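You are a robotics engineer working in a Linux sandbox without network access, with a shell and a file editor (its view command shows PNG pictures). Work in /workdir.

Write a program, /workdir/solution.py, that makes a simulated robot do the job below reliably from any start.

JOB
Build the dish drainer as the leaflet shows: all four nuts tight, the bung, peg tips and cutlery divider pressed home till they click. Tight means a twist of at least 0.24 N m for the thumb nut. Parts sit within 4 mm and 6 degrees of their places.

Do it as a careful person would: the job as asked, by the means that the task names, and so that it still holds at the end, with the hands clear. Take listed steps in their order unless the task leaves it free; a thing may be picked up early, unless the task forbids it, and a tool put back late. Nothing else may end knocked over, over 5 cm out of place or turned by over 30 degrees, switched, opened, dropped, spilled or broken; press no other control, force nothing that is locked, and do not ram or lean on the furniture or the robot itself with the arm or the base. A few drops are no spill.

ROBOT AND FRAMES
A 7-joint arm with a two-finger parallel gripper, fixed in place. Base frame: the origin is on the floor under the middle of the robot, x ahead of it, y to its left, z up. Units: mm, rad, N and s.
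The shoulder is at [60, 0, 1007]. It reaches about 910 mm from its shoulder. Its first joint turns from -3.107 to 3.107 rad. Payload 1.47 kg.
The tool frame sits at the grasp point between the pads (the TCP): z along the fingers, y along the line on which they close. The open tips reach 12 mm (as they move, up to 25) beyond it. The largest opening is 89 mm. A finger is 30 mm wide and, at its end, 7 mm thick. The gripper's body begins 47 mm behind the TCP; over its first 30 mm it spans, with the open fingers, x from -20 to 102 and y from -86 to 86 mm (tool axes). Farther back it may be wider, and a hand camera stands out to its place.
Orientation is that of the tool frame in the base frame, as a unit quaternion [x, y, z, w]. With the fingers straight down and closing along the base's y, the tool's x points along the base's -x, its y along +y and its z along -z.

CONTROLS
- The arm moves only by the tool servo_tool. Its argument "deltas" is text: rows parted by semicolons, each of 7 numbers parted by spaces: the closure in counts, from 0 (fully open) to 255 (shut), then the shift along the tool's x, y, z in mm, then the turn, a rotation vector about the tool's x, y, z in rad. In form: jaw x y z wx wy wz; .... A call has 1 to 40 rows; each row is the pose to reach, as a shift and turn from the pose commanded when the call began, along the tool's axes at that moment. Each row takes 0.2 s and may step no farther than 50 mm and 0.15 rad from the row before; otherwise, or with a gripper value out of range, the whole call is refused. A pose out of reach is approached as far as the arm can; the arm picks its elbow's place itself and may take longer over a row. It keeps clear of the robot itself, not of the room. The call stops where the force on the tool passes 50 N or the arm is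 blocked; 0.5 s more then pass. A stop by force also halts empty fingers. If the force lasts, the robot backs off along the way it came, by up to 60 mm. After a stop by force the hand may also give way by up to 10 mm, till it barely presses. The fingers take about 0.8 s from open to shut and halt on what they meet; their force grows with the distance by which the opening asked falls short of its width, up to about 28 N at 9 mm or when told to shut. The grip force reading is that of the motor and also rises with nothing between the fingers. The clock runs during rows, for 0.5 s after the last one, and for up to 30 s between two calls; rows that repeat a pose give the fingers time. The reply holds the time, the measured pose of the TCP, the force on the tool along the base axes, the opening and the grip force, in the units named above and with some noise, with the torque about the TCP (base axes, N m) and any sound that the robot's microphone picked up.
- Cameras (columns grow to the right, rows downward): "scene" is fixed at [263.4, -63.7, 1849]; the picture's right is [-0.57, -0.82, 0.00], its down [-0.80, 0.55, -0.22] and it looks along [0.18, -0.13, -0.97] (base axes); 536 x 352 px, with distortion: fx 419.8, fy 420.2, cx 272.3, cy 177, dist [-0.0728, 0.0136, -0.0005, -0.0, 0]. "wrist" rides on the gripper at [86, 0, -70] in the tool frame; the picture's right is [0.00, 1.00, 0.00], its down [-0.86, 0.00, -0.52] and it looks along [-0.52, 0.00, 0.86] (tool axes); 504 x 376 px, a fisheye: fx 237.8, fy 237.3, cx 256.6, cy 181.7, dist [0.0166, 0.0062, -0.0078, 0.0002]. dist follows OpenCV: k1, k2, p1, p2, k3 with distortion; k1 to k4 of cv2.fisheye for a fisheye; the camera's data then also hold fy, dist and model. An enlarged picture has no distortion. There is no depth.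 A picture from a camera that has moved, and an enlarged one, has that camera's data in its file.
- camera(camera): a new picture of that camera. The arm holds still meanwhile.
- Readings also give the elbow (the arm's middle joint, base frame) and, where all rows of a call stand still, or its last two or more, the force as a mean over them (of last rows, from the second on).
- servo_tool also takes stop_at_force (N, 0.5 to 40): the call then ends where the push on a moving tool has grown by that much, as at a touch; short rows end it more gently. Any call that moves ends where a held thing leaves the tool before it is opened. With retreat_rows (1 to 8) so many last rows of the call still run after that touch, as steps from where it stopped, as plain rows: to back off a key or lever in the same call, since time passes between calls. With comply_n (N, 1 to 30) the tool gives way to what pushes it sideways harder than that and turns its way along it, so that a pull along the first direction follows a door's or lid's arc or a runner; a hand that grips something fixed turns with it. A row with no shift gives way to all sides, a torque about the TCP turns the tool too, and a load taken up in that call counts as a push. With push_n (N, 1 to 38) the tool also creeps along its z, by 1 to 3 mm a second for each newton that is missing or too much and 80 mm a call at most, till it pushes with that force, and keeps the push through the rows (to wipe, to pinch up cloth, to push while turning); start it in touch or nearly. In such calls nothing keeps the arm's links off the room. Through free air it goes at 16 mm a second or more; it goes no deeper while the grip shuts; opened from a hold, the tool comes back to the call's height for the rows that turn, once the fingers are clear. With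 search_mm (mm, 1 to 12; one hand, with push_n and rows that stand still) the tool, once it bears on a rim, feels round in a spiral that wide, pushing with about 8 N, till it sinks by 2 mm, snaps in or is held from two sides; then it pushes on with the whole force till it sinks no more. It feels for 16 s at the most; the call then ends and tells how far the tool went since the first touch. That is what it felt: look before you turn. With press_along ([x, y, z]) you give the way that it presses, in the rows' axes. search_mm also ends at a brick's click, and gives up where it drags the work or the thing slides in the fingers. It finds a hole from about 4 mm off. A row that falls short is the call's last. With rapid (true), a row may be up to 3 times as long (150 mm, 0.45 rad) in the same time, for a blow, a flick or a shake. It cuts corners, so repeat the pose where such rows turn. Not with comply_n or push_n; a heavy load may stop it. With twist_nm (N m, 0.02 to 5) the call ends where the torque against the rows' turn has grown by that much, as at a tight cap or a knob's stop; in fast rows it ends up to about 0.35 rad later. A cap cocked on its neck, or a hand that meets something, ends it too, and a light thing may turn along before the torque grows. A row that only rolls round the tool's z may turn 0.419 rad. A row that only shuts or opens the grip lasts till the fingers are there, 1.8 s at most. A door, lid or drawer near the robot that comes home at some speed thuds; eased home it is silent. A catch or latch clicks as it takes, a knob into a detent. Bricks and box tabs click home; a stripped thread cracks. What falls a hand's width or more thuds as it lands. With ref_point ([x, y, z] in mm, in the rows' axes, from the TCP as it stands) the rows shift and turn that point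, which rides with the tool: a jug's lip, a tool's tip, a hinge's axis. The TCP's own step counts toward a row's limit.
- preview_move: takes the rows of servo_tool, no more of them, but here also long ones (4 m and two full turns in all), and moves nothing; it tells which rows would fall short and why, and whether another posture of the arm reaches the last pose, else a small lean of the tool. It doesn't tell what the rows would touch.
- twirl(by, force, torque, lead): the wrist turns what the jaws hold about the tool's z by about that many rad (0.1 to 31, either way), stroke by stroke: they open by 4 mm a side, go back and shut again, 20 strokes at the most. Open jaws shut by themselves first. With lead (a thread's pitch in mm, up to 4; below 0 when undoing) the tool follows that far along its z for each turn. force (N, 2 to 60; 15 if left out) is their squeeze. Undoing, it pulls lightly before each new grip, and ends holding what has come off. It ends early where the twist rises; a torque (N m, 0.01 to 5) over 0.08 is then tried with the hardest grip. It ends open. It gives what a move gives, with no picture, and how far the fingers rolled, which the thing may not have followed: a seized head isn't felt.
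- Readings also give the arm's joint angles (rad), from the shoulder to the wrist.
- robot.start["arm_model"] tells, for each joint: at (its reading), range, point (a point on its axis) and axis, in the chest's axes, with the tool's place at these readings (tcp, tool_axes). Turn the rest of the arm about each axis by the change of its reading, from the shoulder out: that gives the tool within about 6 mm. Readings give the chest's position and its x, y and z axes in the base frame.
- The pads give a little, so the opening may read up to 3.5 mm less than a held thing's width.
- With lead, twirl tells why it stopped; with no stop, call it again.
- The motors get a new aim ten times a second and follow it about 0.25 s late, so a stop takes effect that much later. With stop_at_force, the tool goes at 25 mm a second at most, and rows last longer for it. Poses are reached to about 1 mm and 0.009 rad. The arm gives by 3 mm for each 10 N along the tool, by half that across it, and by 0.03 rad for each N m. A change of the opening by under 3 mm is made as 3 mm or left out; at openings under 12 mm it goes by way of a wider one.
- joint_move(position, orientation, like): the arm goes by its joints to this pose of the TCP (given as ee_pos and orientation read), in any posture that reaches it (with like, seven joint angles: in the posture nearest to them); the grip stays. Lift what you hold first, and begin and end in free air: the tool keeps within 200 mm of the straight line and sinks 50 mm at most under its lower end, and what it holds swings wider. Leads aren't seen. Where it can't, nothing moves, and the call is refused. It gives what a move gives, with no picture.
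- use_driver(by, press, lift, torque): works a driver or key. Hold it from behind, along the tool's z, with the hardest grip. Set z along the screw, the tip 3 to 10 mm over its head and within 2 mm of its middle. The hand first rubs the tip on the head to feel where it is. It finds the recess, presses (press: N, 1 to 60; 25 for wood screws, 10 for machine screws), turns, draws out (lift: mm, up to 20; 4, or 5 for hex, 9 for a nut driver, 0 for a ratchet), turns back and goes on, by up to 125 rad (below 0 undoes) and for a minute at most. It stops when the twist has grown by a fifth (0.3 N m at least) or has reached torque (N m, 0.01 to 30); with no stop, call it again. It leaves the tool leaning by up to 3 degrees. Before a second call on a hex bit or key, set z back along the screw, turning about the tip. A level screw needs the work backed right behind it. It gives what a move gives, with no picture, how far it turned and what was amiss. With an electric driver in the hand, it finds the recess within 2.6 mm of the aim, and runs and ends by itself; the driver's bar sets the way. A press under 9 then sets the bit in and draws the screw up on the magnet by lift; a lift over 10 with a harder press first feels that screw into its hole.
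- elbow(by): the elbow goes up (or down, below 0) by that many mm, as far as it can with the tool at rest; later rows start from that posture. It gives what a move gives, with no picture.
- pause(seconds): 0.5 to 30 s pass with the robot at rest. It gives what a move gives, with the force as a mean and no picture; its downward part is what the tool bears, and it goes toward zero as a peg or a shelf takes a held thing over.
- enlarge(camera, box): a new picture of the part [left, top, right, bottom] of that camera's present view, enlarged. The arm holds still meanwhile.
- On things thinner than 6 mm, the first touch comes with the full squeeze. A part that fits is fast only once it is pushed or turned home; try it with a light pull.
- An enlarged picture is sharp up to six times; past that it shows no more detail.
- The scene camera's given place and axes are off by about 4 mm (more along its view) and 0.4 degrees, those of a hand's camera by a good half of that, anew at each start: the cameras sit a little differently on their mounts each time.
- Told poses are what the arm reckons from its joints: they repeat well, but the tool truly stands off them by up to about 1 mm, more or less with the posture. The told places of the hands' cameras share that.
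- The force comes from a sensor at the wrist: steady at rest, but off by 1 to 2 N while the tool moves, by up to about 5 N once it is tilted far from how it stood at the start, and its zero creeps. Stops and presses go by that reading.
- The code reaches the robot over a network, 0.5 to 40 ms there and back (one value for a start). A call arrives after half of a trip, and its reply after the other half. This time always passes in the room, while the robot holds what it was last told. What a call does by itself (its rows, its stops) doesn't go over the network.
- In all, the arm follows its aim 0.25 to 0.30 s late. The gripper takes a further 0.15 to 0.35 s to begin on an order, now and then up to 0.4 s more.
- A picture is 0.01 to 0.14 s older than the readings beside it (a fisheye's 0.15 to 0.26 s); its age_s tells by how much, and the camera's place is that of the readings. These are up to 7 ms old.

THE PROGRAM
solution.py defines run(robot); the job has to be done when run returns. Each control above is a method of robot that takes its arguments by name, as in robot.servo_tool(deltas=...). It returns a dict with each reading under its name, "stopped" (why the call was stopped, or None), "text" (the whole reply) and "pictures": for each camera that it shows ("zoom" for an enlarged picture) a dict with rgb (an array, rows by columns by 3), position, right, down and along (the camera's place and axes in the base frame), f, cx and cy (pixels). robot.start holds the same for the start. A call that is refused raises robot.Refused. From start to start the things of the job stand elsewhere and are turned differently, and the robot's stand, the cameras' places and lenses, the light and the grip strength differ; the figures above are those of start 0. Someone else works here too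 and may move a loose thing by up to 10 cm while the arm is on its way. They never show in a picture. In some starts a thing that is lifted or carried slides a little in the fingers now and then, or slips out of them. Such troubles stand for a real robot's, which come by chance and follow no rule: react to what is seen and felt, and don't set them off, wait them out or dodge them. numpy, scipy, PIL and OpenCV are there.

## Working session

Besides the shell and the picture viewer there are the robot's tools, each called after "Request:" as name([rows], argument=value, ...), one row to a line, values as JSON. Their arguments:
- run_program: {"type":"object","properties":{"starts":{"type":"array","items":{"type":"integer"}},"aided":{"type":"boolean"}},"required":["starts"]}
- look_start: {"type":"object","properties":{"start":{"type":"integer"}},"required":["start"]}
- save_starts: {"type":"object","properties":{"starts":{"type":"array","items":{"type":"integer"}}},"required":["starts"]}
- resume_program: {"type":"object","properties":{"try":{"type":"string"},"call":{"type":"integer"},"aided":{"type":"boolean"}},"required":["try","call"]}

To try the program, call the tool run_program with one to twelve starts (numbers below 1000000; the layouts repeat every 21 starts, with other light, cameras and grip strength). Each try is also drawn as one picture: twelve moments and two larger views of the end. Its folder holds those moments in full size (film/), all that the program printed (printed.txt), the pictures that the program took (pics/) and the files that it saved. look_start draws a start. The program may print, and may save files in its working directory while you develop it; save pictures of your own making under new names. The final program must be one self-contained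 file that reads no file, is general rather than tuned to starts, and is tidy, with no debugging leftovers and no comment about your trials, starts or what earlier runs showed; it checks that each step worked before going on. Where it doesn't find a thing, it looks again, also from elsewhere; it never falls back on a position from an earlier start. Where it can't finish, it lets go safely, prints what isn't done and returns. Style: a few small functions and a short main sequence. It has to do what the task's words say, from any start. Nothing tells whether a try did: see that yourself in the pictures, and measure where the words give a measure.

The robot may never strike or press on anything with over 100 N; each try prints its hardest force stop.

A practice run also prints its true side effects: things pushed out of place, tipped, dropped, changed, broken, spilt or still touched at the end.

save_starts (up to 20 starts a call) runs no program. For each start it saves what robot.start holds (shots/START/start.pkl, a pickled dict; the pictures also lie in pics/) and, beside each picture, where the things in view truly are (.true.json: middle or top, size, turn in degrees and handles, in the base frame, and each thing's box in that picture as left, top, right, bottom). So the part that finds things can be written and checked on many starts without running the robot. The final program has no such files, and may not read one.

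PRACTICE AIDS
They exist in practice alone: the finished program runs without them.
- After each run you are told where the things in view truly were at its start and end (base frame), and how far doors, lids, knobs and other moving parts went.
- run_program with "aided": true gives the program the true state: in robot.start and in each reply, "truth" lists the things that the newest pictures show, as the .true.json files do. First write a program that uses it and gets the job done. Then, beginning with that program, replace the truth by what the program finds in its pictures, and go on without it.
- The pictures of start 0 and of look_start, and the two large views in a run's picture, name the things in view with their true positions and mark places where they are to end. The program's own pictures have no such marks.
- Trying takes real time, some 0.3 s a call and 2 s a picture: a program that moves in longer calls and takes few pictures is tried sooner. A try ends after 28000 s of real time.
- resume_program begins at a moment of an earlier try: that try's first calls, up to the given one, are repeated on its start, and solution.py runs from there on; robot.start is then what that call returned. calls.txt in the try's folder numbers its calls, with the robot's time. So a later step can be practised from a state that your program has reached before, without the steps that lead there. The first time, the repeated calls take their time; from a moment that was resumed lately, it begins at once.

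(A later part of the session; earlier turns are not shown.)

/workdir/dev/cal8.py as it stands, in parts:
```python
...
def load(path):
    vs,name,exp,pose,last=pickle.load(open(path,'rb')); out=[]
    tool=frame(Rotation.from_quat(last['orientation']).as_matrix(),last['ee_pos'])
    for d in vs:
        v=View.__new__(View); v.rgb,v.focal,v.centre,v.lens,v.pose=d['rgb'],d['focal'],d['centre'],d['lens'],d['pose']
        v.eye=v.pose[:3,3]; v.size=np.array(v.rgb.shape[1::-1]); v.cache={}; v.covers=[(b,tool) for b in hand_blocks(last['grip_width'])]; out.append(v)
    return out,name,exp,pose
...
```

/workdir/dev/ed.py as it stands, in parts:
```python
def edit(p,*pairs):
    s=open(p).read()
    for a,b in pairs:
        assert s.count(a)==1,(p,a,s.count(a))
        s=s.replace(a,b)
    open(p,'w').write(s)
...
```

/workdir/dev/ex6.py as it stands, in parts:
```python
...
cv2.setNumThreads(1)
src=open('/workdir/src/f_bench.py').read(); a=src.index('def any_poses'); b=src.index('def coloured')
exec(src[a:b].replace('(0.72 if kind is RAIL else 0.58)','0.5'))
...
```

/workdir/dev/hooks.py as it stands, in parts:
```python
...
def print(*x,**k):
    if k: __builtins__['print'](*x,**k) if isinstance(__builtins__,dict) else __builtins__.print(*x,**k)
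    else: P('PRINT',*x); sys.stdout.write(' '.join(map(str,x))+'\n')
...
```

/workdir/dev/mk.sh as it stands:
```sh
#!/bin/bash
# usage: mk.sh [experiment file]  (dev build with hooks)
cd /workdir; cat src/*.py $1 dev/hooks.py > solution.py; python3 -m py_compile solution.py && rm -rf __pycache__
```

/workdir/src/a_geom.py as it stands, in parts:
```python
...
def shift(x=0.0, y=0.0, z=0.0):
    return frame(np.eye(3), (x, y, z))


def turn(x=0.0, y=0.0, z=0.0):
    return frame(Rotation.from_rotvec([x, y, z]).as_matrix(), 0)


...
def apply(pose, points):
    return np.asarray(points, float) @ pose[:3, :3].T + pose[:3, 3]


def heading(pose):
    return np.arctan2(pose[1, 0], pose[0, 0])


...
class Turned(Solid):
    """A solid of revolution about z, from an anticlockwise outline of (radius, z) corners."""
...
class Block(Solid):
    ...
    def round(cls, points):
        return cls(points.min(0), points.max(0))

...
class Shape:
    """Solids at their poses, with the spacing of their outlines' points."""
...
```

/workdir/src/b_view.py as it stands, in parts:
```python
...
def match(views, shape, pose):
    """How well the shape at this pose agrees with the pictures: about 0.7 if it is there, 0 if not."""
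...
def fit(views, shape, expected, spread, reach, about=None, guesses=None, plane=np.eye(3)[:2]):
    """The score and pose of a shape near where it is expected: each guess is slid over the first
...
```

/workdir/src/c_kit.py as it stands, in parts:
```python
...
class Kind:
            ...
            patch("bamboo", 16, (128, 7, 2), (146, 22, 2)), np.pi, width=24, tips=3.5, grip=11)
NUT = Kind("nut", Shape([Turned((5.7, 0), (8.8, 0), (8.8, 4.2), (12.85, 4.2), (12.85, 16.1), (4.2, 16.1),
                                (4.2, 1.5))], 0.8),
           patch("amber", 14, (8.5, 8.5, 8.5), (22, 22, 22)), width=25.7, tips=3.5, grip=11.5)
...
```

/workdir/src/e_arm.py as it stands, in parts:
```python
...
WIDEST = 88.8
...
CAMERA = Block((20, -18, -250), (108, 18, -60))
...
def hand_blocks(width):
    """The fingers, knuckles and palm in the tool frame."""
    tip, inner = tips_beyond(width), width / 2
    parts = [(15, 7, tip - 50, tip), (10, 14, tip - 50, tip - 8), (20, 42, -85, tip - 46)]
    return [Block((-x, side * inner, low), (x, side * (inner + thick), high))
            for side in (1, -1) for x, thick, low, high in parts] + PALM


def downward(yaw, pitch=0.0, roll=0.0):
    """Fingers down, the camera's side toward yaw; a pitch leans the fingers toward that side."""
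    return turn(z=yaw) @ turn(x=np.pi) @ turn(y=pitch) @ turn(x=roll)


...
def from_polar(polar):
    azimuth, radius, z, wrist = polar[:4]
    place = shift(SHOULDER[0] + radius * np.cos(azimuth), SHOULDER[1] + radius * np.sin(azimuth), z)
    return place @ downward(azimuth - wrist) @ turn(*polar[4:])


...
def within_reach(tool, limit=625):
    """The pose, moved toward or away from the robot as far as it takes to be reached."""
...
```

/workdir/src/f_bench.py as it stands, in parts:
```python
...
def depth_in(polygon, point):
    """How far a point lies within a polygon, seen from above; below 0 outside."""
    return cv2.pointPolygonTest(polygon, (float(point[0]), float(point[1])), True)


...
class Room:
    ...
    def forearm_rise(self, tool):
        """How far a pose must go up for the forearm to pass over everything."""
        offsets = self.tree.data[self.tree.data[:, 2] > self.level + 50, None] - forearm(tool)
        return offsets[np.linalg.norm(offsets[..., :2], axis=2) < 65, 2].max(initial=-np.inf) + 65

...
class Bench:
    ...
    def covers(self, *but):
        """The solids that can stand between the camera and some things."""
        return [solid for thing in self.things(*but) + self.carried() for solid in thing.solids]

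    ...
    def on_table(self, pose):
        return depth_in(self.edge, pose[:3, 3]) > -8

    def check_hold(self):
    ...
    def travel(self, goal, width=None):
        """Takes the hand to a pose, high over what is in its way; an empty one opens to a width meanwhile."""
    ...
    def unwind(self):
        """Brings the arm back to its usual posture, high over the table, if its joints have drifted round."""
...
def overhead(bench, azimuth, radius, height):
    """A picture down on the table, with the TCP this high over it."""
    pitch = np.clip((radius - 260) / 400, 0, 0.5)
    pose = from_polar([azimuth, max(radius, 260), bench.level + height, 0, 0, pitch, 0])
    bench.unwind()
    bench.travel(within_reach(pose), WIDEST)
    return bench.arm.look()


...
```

```bash
cd /workdir; cat src/e_arm.py; cat dev/bias.py
```

```text
# ---------------------------------------------------------------- the arm

SHOULDER = np.array([60.0, 0.0, 1007.0])
WIDEST = 88.8
PALM = [Block((-38, -65, -130), (38, 65, -62)), Block((0, -42, -62), (38, 42, -49))]
CAMERA = Block((20, -18, -250), (108, 18, -60))
PITCHES = (0, 0.15, 0.3, 0.45, 0.6, 0.75, 0.9, 1.05, -0.15, -0.3, -0.45, -0.55)
YAWS = np.arange(24) * np.pi / 12


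class Trouble(Exception):
    """A step did not work."""


def tips_beyond(width):
    """How far the fingertips lie beyond the TCP at an opening."""
    return np.interp(width, [0, 14, 26, 61, 89], [24.5, 25, 25, 21, 12])


def hand_blocks(width):
    """The fingers, knuckles and palm in the tool frame."""
    tip, inner = tips_beyond(width), width / 2
    parts = [(15, 7, tip - 50, tip), (10, 14, tip - 50, tip - 8), (20, 42, -85, tip - 46)]
    return [Block((-x, side * inner, low), (x, side * (inner + thick), high))
            for side in (1, -1) for x, thick, low, high in parts] + PALM


def downward(yaw, pitch=0.0, roll=0.0):
    """Fingers down, the camera's side toward yaw; a pitch leans the fingers toward that side."""
    return turn(z=yaw) @ turn(x=np.pi) @ turn(y=pitch) @ turn(x=roll)


def bearing(point):
    return np.arctan2(point[1] - SHOULDER[1], point[0] - SHOULDER[0])


def to_polar(tool):
    """A tool pose as bearing, radius, height, the wrist's turn, and its lean."""
    azimuth, yaw = bearing(tool[:3, 3]), heading(tool)
    return np.r_[azimuth, apart(tool, shift(*SHOULDER)), tool[2, 3], wrap(azimuth - yaw),
                 to_twist(inv(downward(yaw)) @ tool)[3:]]


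def from_polar(polar):
    azimuth, radius, z, wrist = polar[:4]
    place = shift(SHOULDER[0] + radius * np.cos(azimuth), SHOULDER[1] + radius * np.sin(azimuth), z)
    return place @ downward(azimuth - wrist) @ turn(*polar[4:])


def wrist_of(tool):
    """The arm's last two bends for a pose: behind the hand, and at the end of the forearm."""
    flange, axis = apply(tool, (0, 0, -247)), tool[:3, 2]
    inward = SHOULDER - flange
    return flange, flange + 76 * unit(inward - axis * (inward @ axis))


def forearm(tool):
    """Points on the middle line of the wrist and the forearm, which are about 55 mm thick round it."""
    flange, wrist = wrist_of(tool)
    return np.r_[[apply(tool, (0, 0, -170)), flange],
                 wrist + np.outer((0, 70, 140, 210), unit(SHOULDER + 200 * UP - wrist))]


def stretch(tool):
    """The distance from shoulder to wrist that a pose needs; the arm has 140 to 650 mm."""
    return np.linalg.norm(wrist_of(tool)[1] - SHOULDER)


def recline(tool):
    """How far the upper arm leans back for a pose; beyond 0.75 rad the arm meets the robot's body."""
    wrist, needed = wrist_of(tool)[1] - SHOULDER, stretch(tool)
    corner = np.arccos(np.clip((298 ** 2 + needed ** 2 - 351 ** 2) / (2 * 298 * needed), -1, 1))
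    return np.arcsin(wrist[2] / needed) + corner - 1.394


def within_reach(tool, limit=625):
    """The pose, moved toward or away from the robot as far as it takes to be reached."""
    polar = to_polar(tool)
    while recline(from_polar(polar)) > 0.68 or stretch(from_polar(polar)) < 153:
        polar[1] += 5
    while stretch(from_polar(polar)) > limit and polar[1] > 300:
        polar[1] -= 5
    return from_polar(polar)


def polar_change(start, goal, wrist):
    """Where a move begins, and its change, which keeps the wrist off its stop."""
    begin = to_polar(start)
    begin[3] = wrist + wrap(begin[3] - wrist)
    return begin, to_polar(goal) - begin


def arc(start, goal, wrist, pace=42.0):
    """Poses from start to goal that swing round the robot."""
    begin, change = polar_change(start, goal, wrist)
    length = np.linalg.norm([change[0] * (begin[1] + max(change[1], 0)), change[1], change[2]])
    angle = np.linalg.norm(np.r_[change[0] - change[3], change[4:]])
    count = int(np.ceil(max(length / pace, angle / 0.125, 0.01)))
    return [within_reach(from_polar(begin + change * share), 640) for share in np.arange(1, count + 1) / count]


def route(start, corners, goal, wrist, pace):
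    """Poses from start to goal that pass over some corners."""
    begin, change = polar_change(start, goal, wrist)
    path = np.array([start[:3, 3], *corners, goal[:3, 3]])[:, :2]
    run = np.r_[0, np.cumsum(np.linalg.norm(np.diff(path, axis=0), axis=1) + 0.01)]
    poses = []
    for share in np.linspace(0, 1, 2 + int((run[-1] + 100 * np.linalg.norm(change[3:])) / pace)):
        place = shift(*(np.interp(share * run[-1], run, column) for column in path.T))
        poses.append(from_polar(np.r_[bearing(place[:3, 3]), apart(place, shift(*SHOULDER)),
                                      (begin + change * share)[2:]]))
    return poses


def straight(start, goal, pace):
    """Poses that lead straight from start to goal, by pace mm at most."""
    twist = to_twist(inv(start) @ goal)
    count = int(np.ceil(max(np.linalg.norm(twist[:3]) / pace, np.linalg.norm(twist[3:]) / 0.12, 0.01)))
    return [start @ from_twist(twist * (i + 1) / count) for i in range(count)]


def plumb(height, goal):
    """Poses from a height straight down or up to a goal, as nearly in line with it as the arm reaches."""
    drop = height - goal[2, 3]
    return [within_reach(shift(z=z) @ goal, 640) for z in np.linspace(drop, 0, 2 + int(abs(drop) / 28))[1:-1]] + [goal]


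class Arm:
    """The robot, with its latest readings and the place of its hand camera."""

    def __init__(self, robot):
        self.robot, self.now, self.jaw, self.still = robot, robot.start, 0, True
        self.lens = robot.start["pictures"]["wrist"]
        self.told_mount = self.mount = inv(self.tool) @ told_pose(self.lens)
        self.sounds = []
        self.aim = self.tool  # the pose last commanded, which the tool only reaches to about 1 mm

    @property
    def tool(self):
        return frame(Rotation.from_quat(self.now["orientation"]).as_matrix(), self.now["ee_pos"])

    @property
    def width(self):
        return self.now["grip_width"]

    @property
    def fingertips(self):
        return self.tool @ shift(z=tips_beyond(self.width))

    @property
    def joints(self):
        return self.now["joint angles"]

    def call(self, name, **arguments):
        try:
            self.now = getattr(self.robot, name)(**arguments)
        except self.robot.Refused as reason:
            raise Trouble(f"{name} was refused: {reason}") from reason
        self.still = name == "pause"
        self.sounds += re.findall(r"heard: (\w+)", self.now["text"])
        astray = name != "servo_tool" and differ(self.aim, self.tool, 2, 0.015)
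        if self.halted or astray or "push_n" in arguments:
            self.aim = self.tool
        elif self.still:
            self.aim = self.aim @ from_twist(0.3 * to_twist(inv(self.aim) @ self.tool))
        return self.now

    @property
    def halted(self):
        return bool(self.now["stopped"]) or "out of reach" in self.now["text"]

    def rest(self):
        if not self.still:
            self.call("pause", seconds=0.5)

    def aim_jaw(self, width):
        self.jaw = int(np.clip(round((WIDEST - width) / 0.349), 0, 255)) if width else 255

    def rows(self, twists, **options):
        """Runs rows from the pose last commanded; False if the arm stopped or fell short."""
        deltas = ";".join(f"{self.jaw} " + " ".join(f"{value:.4f}" for value in twist) for twist in twists)
        self.aim = self.aim @ from_twist(twists[-1])
        self.call("servo_tool", deltas=deltas, **options)
        return not self.halted

    def follow(self, poses, **options):
        return all(self.rows([to_twist(inv(self.aim) @ pose) for pose in poses[i:i + 40]], **options)
                   for i in range(0, len(poses), 40))

    def move(self, goal, pace=40.0, **options):
        return self.follow(straight(self.aim, goal, pace), **options)

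    def settle(self, goal):
        """Goes to a pose and takes out what is left, in the steps of 1 mm and half a degree that the arm makes."""
        self.move(goal)
        off = np.round(goal[:2, 3] - self.tool[:2, 3])
        spin = np.radians(0.5 * np.round(np.degrees(wrap(heading(goal) - heading(self.tool))) / 0.5))
        if (off.any() or spin) and not self.halted:
            self.move(frame((turn(z=spin) @ goal)[:3, :3], goal[:3, 3] + np.r_[off, 0]))

    def lift(self, height, pace=40.0, **options):
        return self.move(shift(z=height) @ self.aim, pace, **options)

    def roll(self, angle, pace=0.41, lead=0.0, **options):
        """Turns the hand about its own axis, following a thread of this lead."""
        count = max(1, int(np.ceil(abs(angle) / pace)))
        twist = np.array([0, 0, lead * angle / (2 * np.pi), 0, 0, angle])
        return self.rows([twist * (i + 1) / count for i in range(count)], **options)

    def swing(self, goal, posture):
        """Goes to a pose by the joints, in about this posture; False if the arm finds no way."""
        try:
            self.call("joint_move", position=goal[:3, 3].tolist(), like=posture,
                      orientation=Rotation.from_matrix(goal[:3, :3]).as_quat().tolist())
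        except Trouble:
            return False
        return True

    def grip(self, width):
        self.aim_jaw(width)
        self.rows([np.zeros(6)])

    def view(self, picture):
        tool = self.tool
        error = tool @ self.mount @ inv(tool @ self.told_mount)
        pose = frame(error[:3, :3] @ told_pose(picture)[:3, :3], (tool @ self.mount)[:3, 3])
        return View(picture, pose, [(block, tool) for block in hand_blocks(self.width)])

    def look(self):
        self.rest()
        return self.view(self.robot.camera(camera="wrist")["pictures"]["wrist"])

    def zoom(self, points, margin=8.0):
        """An enlarged picture of some points and of margin mm round them."""
        self.rest()
        whole = View(self.lens, self.tool @ self.mount)
        pixels = np.clip(whole.project(points), 0, whole.size)
        low, high = pixels.min(0), pixels.max(0)
        side = int(np.clip((high - low).max() + 2 * margin * whole.scale(points.mean(0)), 84, 300))
        corner = np.clip((low + high - side) / 2, 0, whole.size - side).astype(int)
        box = [int(value) for value in np.r_[corner, corner + side]]
        return self.view(self.robot.enlarge(camera="wrist", box=box)["pictures"]["zoom"])


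import glob,re,collections,numpy as np,sys
D=collections.defaultdict(list)
for f in sorted(glob.glob('runs/046*/out.txt')+glob.glob('runs/05[1-9]*/out.txt')):
    g=collections.defaultdict(list)
    for l in open(f):
        m=re.match(r'\[(\d+) \d+\]\s+fit sight_held (\S+) \[(\d+)\] (\S+) at \[.*?\] d \[(.*?)\] \[(.*?)\]',l)
        if m: g[m.group(1)].append((float(m.group(4)),m.group(2),m.group(3),np.array(m.group(5).split(),float),np.array(m.group(6).split(),float)))
    for c,v in g.items():
        if len(v)>=3: D[v[0][1]].append((v[2][3][2],v[2][0]-v[0][0],v[1][0]-v[0][0],v[0][0],f[5:-8],v[0][2]))
if __name__=='__main__':
  for k,v in D.items():
    a=np.array([e[:4] for e in v]); print(k,len(v),'free dz',np.percentile(a[:,0],[5,25,50,75,95]).round(1),'gain',np.percentile(a[:,1],[25,50,75,95]).round(2),'picked',(a[:,1]>0.08).sum(),'score',np.median(a[:,3]))
```

```bash
cd /workdir; python - <<'E'
exec(open('dev/ed.py').read())
edit('src/f_bench.py',
('''    """A picture down on the table, with the TCP this high over it."""
    pitch = np.clip((radius - 260) / 400, 0, 0.5)
    pose = from_polar([azimuth, max(radius, 260), bench.level + height, 0, 0, pitch, 0])
    bench.unwind()
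    bench.travel(within_reach(pose), WIDEST)
''','''    """A picture down on the table, with the TCP this high over it, or higher where something is in the way."""
    pitch, room = np.clip((radius - 260) / 400, 0, 0.5), bench.room()
    pose = within_reach(from_polar([azimuth, max(radius, 260), bench.level + height, 0, 0, pitch, 0]))
    rise = max(room.rise(pose, hand_blocks(WIDEST) + [CAMERA], 30), room.forearm_rise(pose), 0)
    bench.unwind()
    bench.travel(within_reach(shift(z=rise) @ pose), WIDEST)
'''),
('''        return depth_in(self.edge, pose[:3, 3]) > -8
''','''        """Whether a pose is on the table, and not under the leaflet or behind it."""
        x, y = (inv(self.leaflet.pose) @ pose)[:2, 3] if self.leaflet else (0, 0)
        return depth_in(self.edge, pose[:3, 3]) > -8 and not (abs(x) < 210 and y > 25)
'''))
edit('src/c_kit.py',
('''NUT = Kind("nut", Shape([Turned((5.7, 0), (8.8, 0), (8.8, 4.2), (12.85, 4.2), (12.85, 16.1), (4.2, 16.1),
                                (4.2, 1.5))], 0.8),''','''NUT = Kind("nut", Shape([Turned((5.7, 0), (8.8, 0), (8.8, 4.2), (12.7, 4.2), (12.7, 16.1), (4.2, 16.1),
                                (4.2, 1.5))], 0.8),'''))
E
cat dev/cal8.py; cat src/b_view.py; ls runs | tail -30
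```

```text
import glob,re,pickle,sys,time
exec(''.join(open(f).read() for f in sorted(glob.glob('src/*.py'))))
np.set_printoptions(precision=1,suppress=True,linewidth=150)
def load(path):
    vs,name,exp,pose,last=pickle.load(open(path,'rb')); out=[]
    tool=frame(Rotation.from_quat(last['orientation']).as_matrix(),last['ee_pos'])
    for d in vs:
        v=View.__new__(View); v.rgb,v.focal,v.centre,v.lens,v.pose=d['rgb'],d['focal'],d['centre'],d['lens'],d['pose']
        v.eye=v.pose[:3,3]; v.size=np.array(v.rgb.shape[1::-1]); v.cache={}; v.covers=[(b,tool) for b in hand_blocks(last['grip_width'])]; out.append(v)
    return out,name,exp,pose
if __name__=='__main__':
    rng=np.random.default_rng(0); res={'old':[],'new':[]}; T=0
    for d in sorted(glob.glob('runs/046_start*')):
        ids=[int(m) for m in re.findall(r'fit calibrate BASE \[(\d+)\]',open(d+'/out.txt').read())][:4]
        for i in ids:
            views,_,exp,pose=load('%s/fits/%03d.pkl'%(d,i))
            new=lambda e:fit(views,BASE.shape,e,(20,20,15,0.02,0.02,0.1),22,guesses=[shift(z=z)@e for z in range(-16,17,4)])
            s0,ref=new(exp)
            if '101' in d: print(d,i,'%.2f'%s0,ref[:3,3])
            for k in range(4):
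                e=shift(*(rng.normal(size=3)*(7,7,8)).clip(-16,16))@upright(ref,0)@turn(z=rng.normal()*0.008)
                for tag,f in (('old',lambda e:fit(views,BASE.shape,e,(20,20,10,0.02,0.02,0.1),14)),('new',new)):
                    t=time.process_time(); s,p=f(e); res[tag].append((np.linalg.norm(p[:3,3]-ref[:3,3]),s0-s,time.process_time()-t))
    for tag,r in res.items():
        r=np.array(r); print(tag,len(r),'bad',(r[:,0]>1.5).sum(),'max %.1f'%r[:,0].max(),'time %.2f'%r[:,2].mean())
# ---------------------------------------------------------------- pictures and fitting

TONES = np.float32([[1 / 3, 1 / 3, 1 / 3], [0.8, 0, -0.8], [-0.6, 1.2, -0.6]])  # brightness and two hues


class View:
    """A picture with its camera's pose, and the placed solids that block its sight."""

    def __init__(self, picture, pose, covers=()):
        self.rgb, self.pose, self.eye, self.covers = picture["rgb"], pose, pose[:3, 3], list(covers)
        self.focal = np.array([picture["f"], picture.get("fy", picture["f"])])
        self.lens = np.r_[picture["dist"][::-1], 1] if picture.get("model") == "fisheye" else None
        self.centre = np.array([picture["cx"], picture["cy"]]) - (0 if self.lens is None else 0.5)
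        self.size = np.array(self.rgb.shape[1::-1])
        self.cache = {}

    def behind(self, covers):
        view = copy.copy(self)
        view.covers = self.covers + list(covers)
        return view

    def reduced(self, factor):
        view = copy.copy(self)
        view.rgb = cv2.resize(self.rgb, None, fx=factor, fy=factor, interpolation=cv2.INTER_AREA)
        view.focal, view.centre = self.focal * factor, (self.centre + 0.5) * factor - 0.5
        view.size, view.cache = np.array(view.rgb.shape[1::-1]), {}
        return view

    def project(self, points):
        p = apply(inv(self.pose), points)
        out = np.hypot(p[..., :1], p[..., 1:2]) + 1e-9
        if self.lens is None:
            r = np.minimum(out / np.maximum(p[..., 2:], 1e-3), 50)
        else:
            angle = np.arctan2(out, p[..., 2:])
            r = angle * np.polyval(self.lens, np.minimum(angle, 1.3) ** 2)
        return p[..., :2] / out * r * self.focal + self.centre

    def shows(self, points, margin=3):
        """Which points lie in the picture and are not covered."""
        points = np.atleast_2d(points)
        pixels = self.project(points)
        seen = ((pixels >= margin) & (pixels < self.size - 1 - margin)).all(1)
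        if self.lens is not None:
            seen &= np.linalg.norm(pixels - self.centre, axis=1) < self.size[0] / 2 - 6
        for solid, at in self.covers:
            seen[seen] = ~solid.hides(apply(inv(at), self.eye), apply(inv(at), points[seen]))
        return seen

    def scale(self, point):
        """Pixels per mm at a point."""
        across = unit(np.cross(point - self.eye, self.pose[:3, 1]))
        return float(np.linalg.norm(self.project(point + across) - self.project(point)))

    def smooth(self, blur):
        if blur not in self.cache:
            self.cache[blur] = cv2.GaussianBlur(self.rgb.astype(np.float32), (0, 0), blur) + 12
        return self.cache[blur]

    def edges(self, blur):
        """Edge directions as doubled angles; length 1 at a clear edge, 0 where there is none."""
        if ("edges", blur) not in self.cache:
            dy, dx = np.gradient(np.log(self.smooth(blur)) @ TONES.T * blur, axis=(0, 1))
            power = (dx * dx + dy * dy).sum(2)
            floor = 0.012 ** 2 + 2 * np.median(power)
            self.cache["edges", blur] = ((dx + 1j * dy) ** 2).sum(2) / (power + floor)
        return self.cache["edges", blur]


def told_pose(picture):
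    axes = np.array([picture["right"], picture["down"], picture["along"]]).T
    return frame(Rotation.from_matrix(axes).as_matrix(), picture["position"])


def sample(image, pixels):
    pixels = pixels.astype(np.float32)
    return cv2.remap(image, pixels[..., 0], pixels[..., 1], cv2.INTER_LINEAR, borderMode=cv2.BORDER_REPLICATE)


def seen_outline(view, shape, pose):
    outline = shape.outline(apply(inv(pose), view.eye))
    seen = view.behind(shape.placed(pose)).shows(apply(pose, outline[0]))
    return [column[seen] for column in outline]


def drawn(view, pose, points, ways):
    """Where outline points fall in a picture, and the outline's normals there."""
    pixels = view.project(apply(pose, points))
    way = unit(view.project(apply(pose, points + 0.1 * ways)) - pixels)
    return pixels, np.c_[way[:, 1], -way[:, 0]]


def agreement(view, pixels, normals, blur):
    """How well an outline lies on the picture's edges: 1 at best."""
    at = np.round(pixels).astype(int)
    inside = ((at >= 0) & (at < view.size)).all(-1)
    at = np.clip(at, 0, view.size - 1)
    doubled = (normals[:, 0] - 1j * normals[:, 1]) ** 2
    return ((view.edges(blur)[at[..., 1], at[..., 0]] * doubled).real * inside).mean(-1)


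def match(views, shape, pose):
    """How well the shape at this pose agrees with the pictures: about 0.7 if it is there, 0 if not."""
    total, count = 0.0, 0
    for view in views:
        points, ways, _ = seen_outline(view, shape, pose)
        if len(points):
            total += len(points) * agreement(view, *drawn(view, pose, points, ways), 1.4)
            count += len(points)
    return total / max(count, 30)


def slide(view, shape, pose, reach, plane):
    """The best score and pose within reach (mm) of a pose, moving along the one or two rows of plane."""
    points, ways, _ = seen_outline(view, shape, pose)
    if len(points) < 12:
        return -1.0, pose
    thin = slice(None, None, 1 + len(points) // 400)
    pixels, normals = drawn(view, pose, points[thin], ways[thin])
    gain = np.array([view.project(apply(pose, points[thin]) + axis) - pixels for axis in plane])
    scale = np.median(np.linalg.norm(gain, axis=2).max(0))
    pace = float(np.clip(np.round(reach * scale / 20), 1, 4))
    count = np.ceil(reach * scale / pace)
    line = np.arange(-count, count + 1) * pace / scale
    moves = np.stack(np.meshgrid(*[line] * len(plane)), -1).reshape(-1, len(plane))
    moves = moves[np.linalg.norm(moves, axis=1) <= reach]
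    scores = agreement(view, pixels + np.tensordot(moves, gain, 1), normals, 1.0 + 0.5 * pace)
    return scores.max(), shift(*(moves[scores.argmax()] @ plane)) @ pose


def nearest_edges(view, pixels, normals, rim, span):
    """For each outline pixel: how far along its normal an edge lies, and how clear it is (0 to 1)."""
    line = np.arange(-span - 1, span + 1.01, 0.5)
    colours = sample(view.smooth(1.0), pixels[:, None] + normals[:, None] * line[:, None])
    tones = colours / colours.mean(1, keepdims=True) @ TONES.T
    change = tones[:, 2:] - tones[:, :-2]
    reddening = colours[:, 2:] - colours[:, :-2]
    reddening = (reddening[..., 0] - 0.75 * reddening[..., 2]) / colours.mean((1, 2))[:, None]
    slope = np.where(rim[:, None], np.maximum(reddening - 0.03, 0), np.linalg.norm(change, axis=2))
    left, mid, right = slope[:, :-2], slope[:, 1:-1], slope[:, 2:]
    clear = mid ** 2 / (mid ** 2 + 0.025 ** 2) * ((mid >= left) & (mid > right))
    best = np.arange(len(mid)), (clear * np.exp(-(line[2:-2] / span) ** 2)).argmax(1)
    bend = np.minimum((left - 2 * mid + right)[best], -1e-6)
    return line[2:-2][best[1]] + np.clip(0.25 * (left - right)[best] / bend, -0.25, 0.25), clear[best]


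def refine(views, shape, pose, expected, spread, about, spans=(8, 6, 5, 4, 3, 2.5, 2, 2)):
    """Pulls a pose onto the pictures' edges. It may differ from `expected` by about `spread`
    (three shifts and three turns, in the frame `about`)."""
    spread = np.maximum(spread, 1e-5)
    twist = to_twist(inv(about) @ pose @ inv(expected) @ about)
    for k, span in enumerate(spans):
        if k % 3 == 0:
            outlines = [[view] + seen_outline(view, shape, pose) for view in views]
        rows, gaps, weights = [], [], []
        for view, points, ways, rim in outlines:
            if len(points) < 6:
                continue
            pixels, normals = drawn(view, pose, points, ways)
            gap, clear = nearest_edges(view, pixels, normals, rim, span)
            places = apply(pose, points)
            gain = np.stack([((view.project(places + 0.1 * axis) - pixels) * normals).sum(1) * 10
                             for axis in about[:3, :3].T], 1)
            rows.append(np.c_[gain, np.cross(apply(inv(about), places) - twist[:3], gain)])
            gaps.append(gap)
            weights.append(clear * np.where(rim, 3, 1))
        if not rows:
            break
        rows, gaps, weights = np.vstack(rows), np.concatenate(gaps), np.concatenate(weights)
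        weights *= 60 / max(len(gaps), 60)
        step = np.zeros(6)
        for _ in range(4):
            weight = weights / (1 + ((gaps - rows @ step) / (0.35 * span)) ** 2)
            step = np.linalg.solve(rows.T @ (rows * weight[:, None]) + np.diag(spread ** -2.0),
                                   rows.T @ (gaps * weight) - twist / spread ** 2)
        twist = twist + step
        pose = about @ from_twist(twist) @ inv(about) @ expected
    return pose


def fit(views, shape, expected, spread, reach, about=None, guesses=None, plane=np.eye(3)[:2]):
    """The score and pose of a shape near where it is expected: each guess is slid over the first
    picture, and the best are refined on all."""
    about = expected if about is None else about
    slid = [slide(views[0], shape, guess, reach, plane) for guess in guesses or [expected]]
    slid.sort(key=first, reverse=True)
    poses = [refine(views, shape, pose, expected, spread, about) for _, pose in slid[:2]]
    return max(((match(views, shape, pose), pose) for pose in poses), key=first)


045_start92
045_start93
046_start100
046_start101
046_start102
046_start103
046_start104
046_start86
046_start92
046_start95
046_start96
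046_start97
046_start98
046_start99
047_start92
048_start92
049_start92
050_start92
051_start101
051_start105
051_start106
051_start107
051_start108
051_start109
051_start110
051_start111
051_start112
051_start113
051_start114
051_start115
```

```bash
cd /workdir; cat > dev/nutr.py <<'E'
import sys; sys.argv=['x']; __name__='m'
exec(open('dev/cal8.py').read())
import collections
items=[]
for f in sorted(glob.glob('runs/046*/out.txt')+glob.glob('runs/051*/out.txt')):
    seen=set()
    for l in open(f):
        m=re.match(r'\[(\d+) \d+\]\s+fit sight_held NUT \[(\d+)\]',l)
        if m and m.group(1) not in seen:
            seen.add(m.group(1)); items.append(f[:-7]+'fits/%03d.pkl'%int(m.group(2)))
print(len(items))
for R in (12.85,12.7,12.55):
    shape=Shape([Turned((5.7, 0), (8.8, 0), (8.8, 4.2), (R, 4.2), (R, 16.1), (4.2, 16.1),(4.2, 1.5))], 0.8)
    res=[]
    for p in items:
        views,_,expected,_=load(p); tool=views[0].covers[0][1]
        about = shift(*apply(expected, (0, 0, NUT.grip))) @ downward(heading(tool)); plane=about[:3,[0,2]].T; roll=0.008
        sw=[about @ turn(0, 0.06 * k) @ inv(about) @ expected for k in range(-4,5)]
        fits = [fit(views, shape, expected, (0.7, 0.2, 0.3, roll, 0.015, 0.01), 1.5, about, plane=plane),
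            fit(views, shape, expected, (0, 0.2, 6, roll, 0.015, 0.01), 16, about, plane=plane[1:]),
            fit(views, shape, expected, (1.5, 0.2, 6, roll, 0.15, 0.01), 16, about, sw, plane)]
        k=int(np.argmax([s-0.04*i for i,(s,_) in enumerate(fits)]))
        d0=apply(inv(about),apply(fits[0][1],(0,0,NUT.grip)))
        res.append((fits[2][1][2,3]-expected[2,3],fits[2][0]-fits[0][0],fits[0][0],k,d0[0],'111' in p))
    a=np.array(res)
    print(R,'free dz',np.percentile(a[:,0],[5,25,50,75,95]).round(2),'gain',np.percentile(a[:,1],[50,75,95,100])*100,'score %.3f'%a[:,2].mean(),'picked',collections.Counter(a[:,3]),'dx %.2f %.2f'%(a[:,4].mean(),a[:,4].std()),'in111',a[a[:,5]>0,3])
E
python dev/nutr.py
```

```text
110
12.85 free dz [-1.6 -1.1 -0.6 -0.3  0.1] gain [ 1.4  3.5  6.9 12.4] score 0.705 picked Counter({np.float64(0.0): 107, np.float64(2.0): 3}) dx -0.14 0.27 in111 [2. 0. 0. 0. 0. 0. 0. 0. 2. 0. 0. 0. 0. 0. 0. 0.]
12.7 free dz [-0.8 -0.2  0.2  0.6  0.8] gain [-0.1  0.6  3.   4.7] score 0.732 picked Counter({np.float64(0.0): 110}) dx 0.09 0.33 in111 [0. 0. 0. 0. 0. 0. 0. 0. 0. 0. 0. 0. 0. 0. 0. 0.]
12.55 free dz [0.  0.5 0.9 1.3 1.6] gain [ 1.1  3.2  8.6 11.2] score 0.712 picked Counter({np.float64(0.0): 103, np.float64(2.0): 7}) dx 0.16 0.28 in111 [0. 0. 0. 2. 2. 0. 0. 0. 0. 2. 2. 2. 2. 0. 0. 0.]
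```

```bash
cd /workdir; bash dev/mk.sh; cat src/*.py | awk 'length>120' | wc -l; mkdir -p backup/src_052; cp src/*.py backup/src_052/
```

```text
0
```

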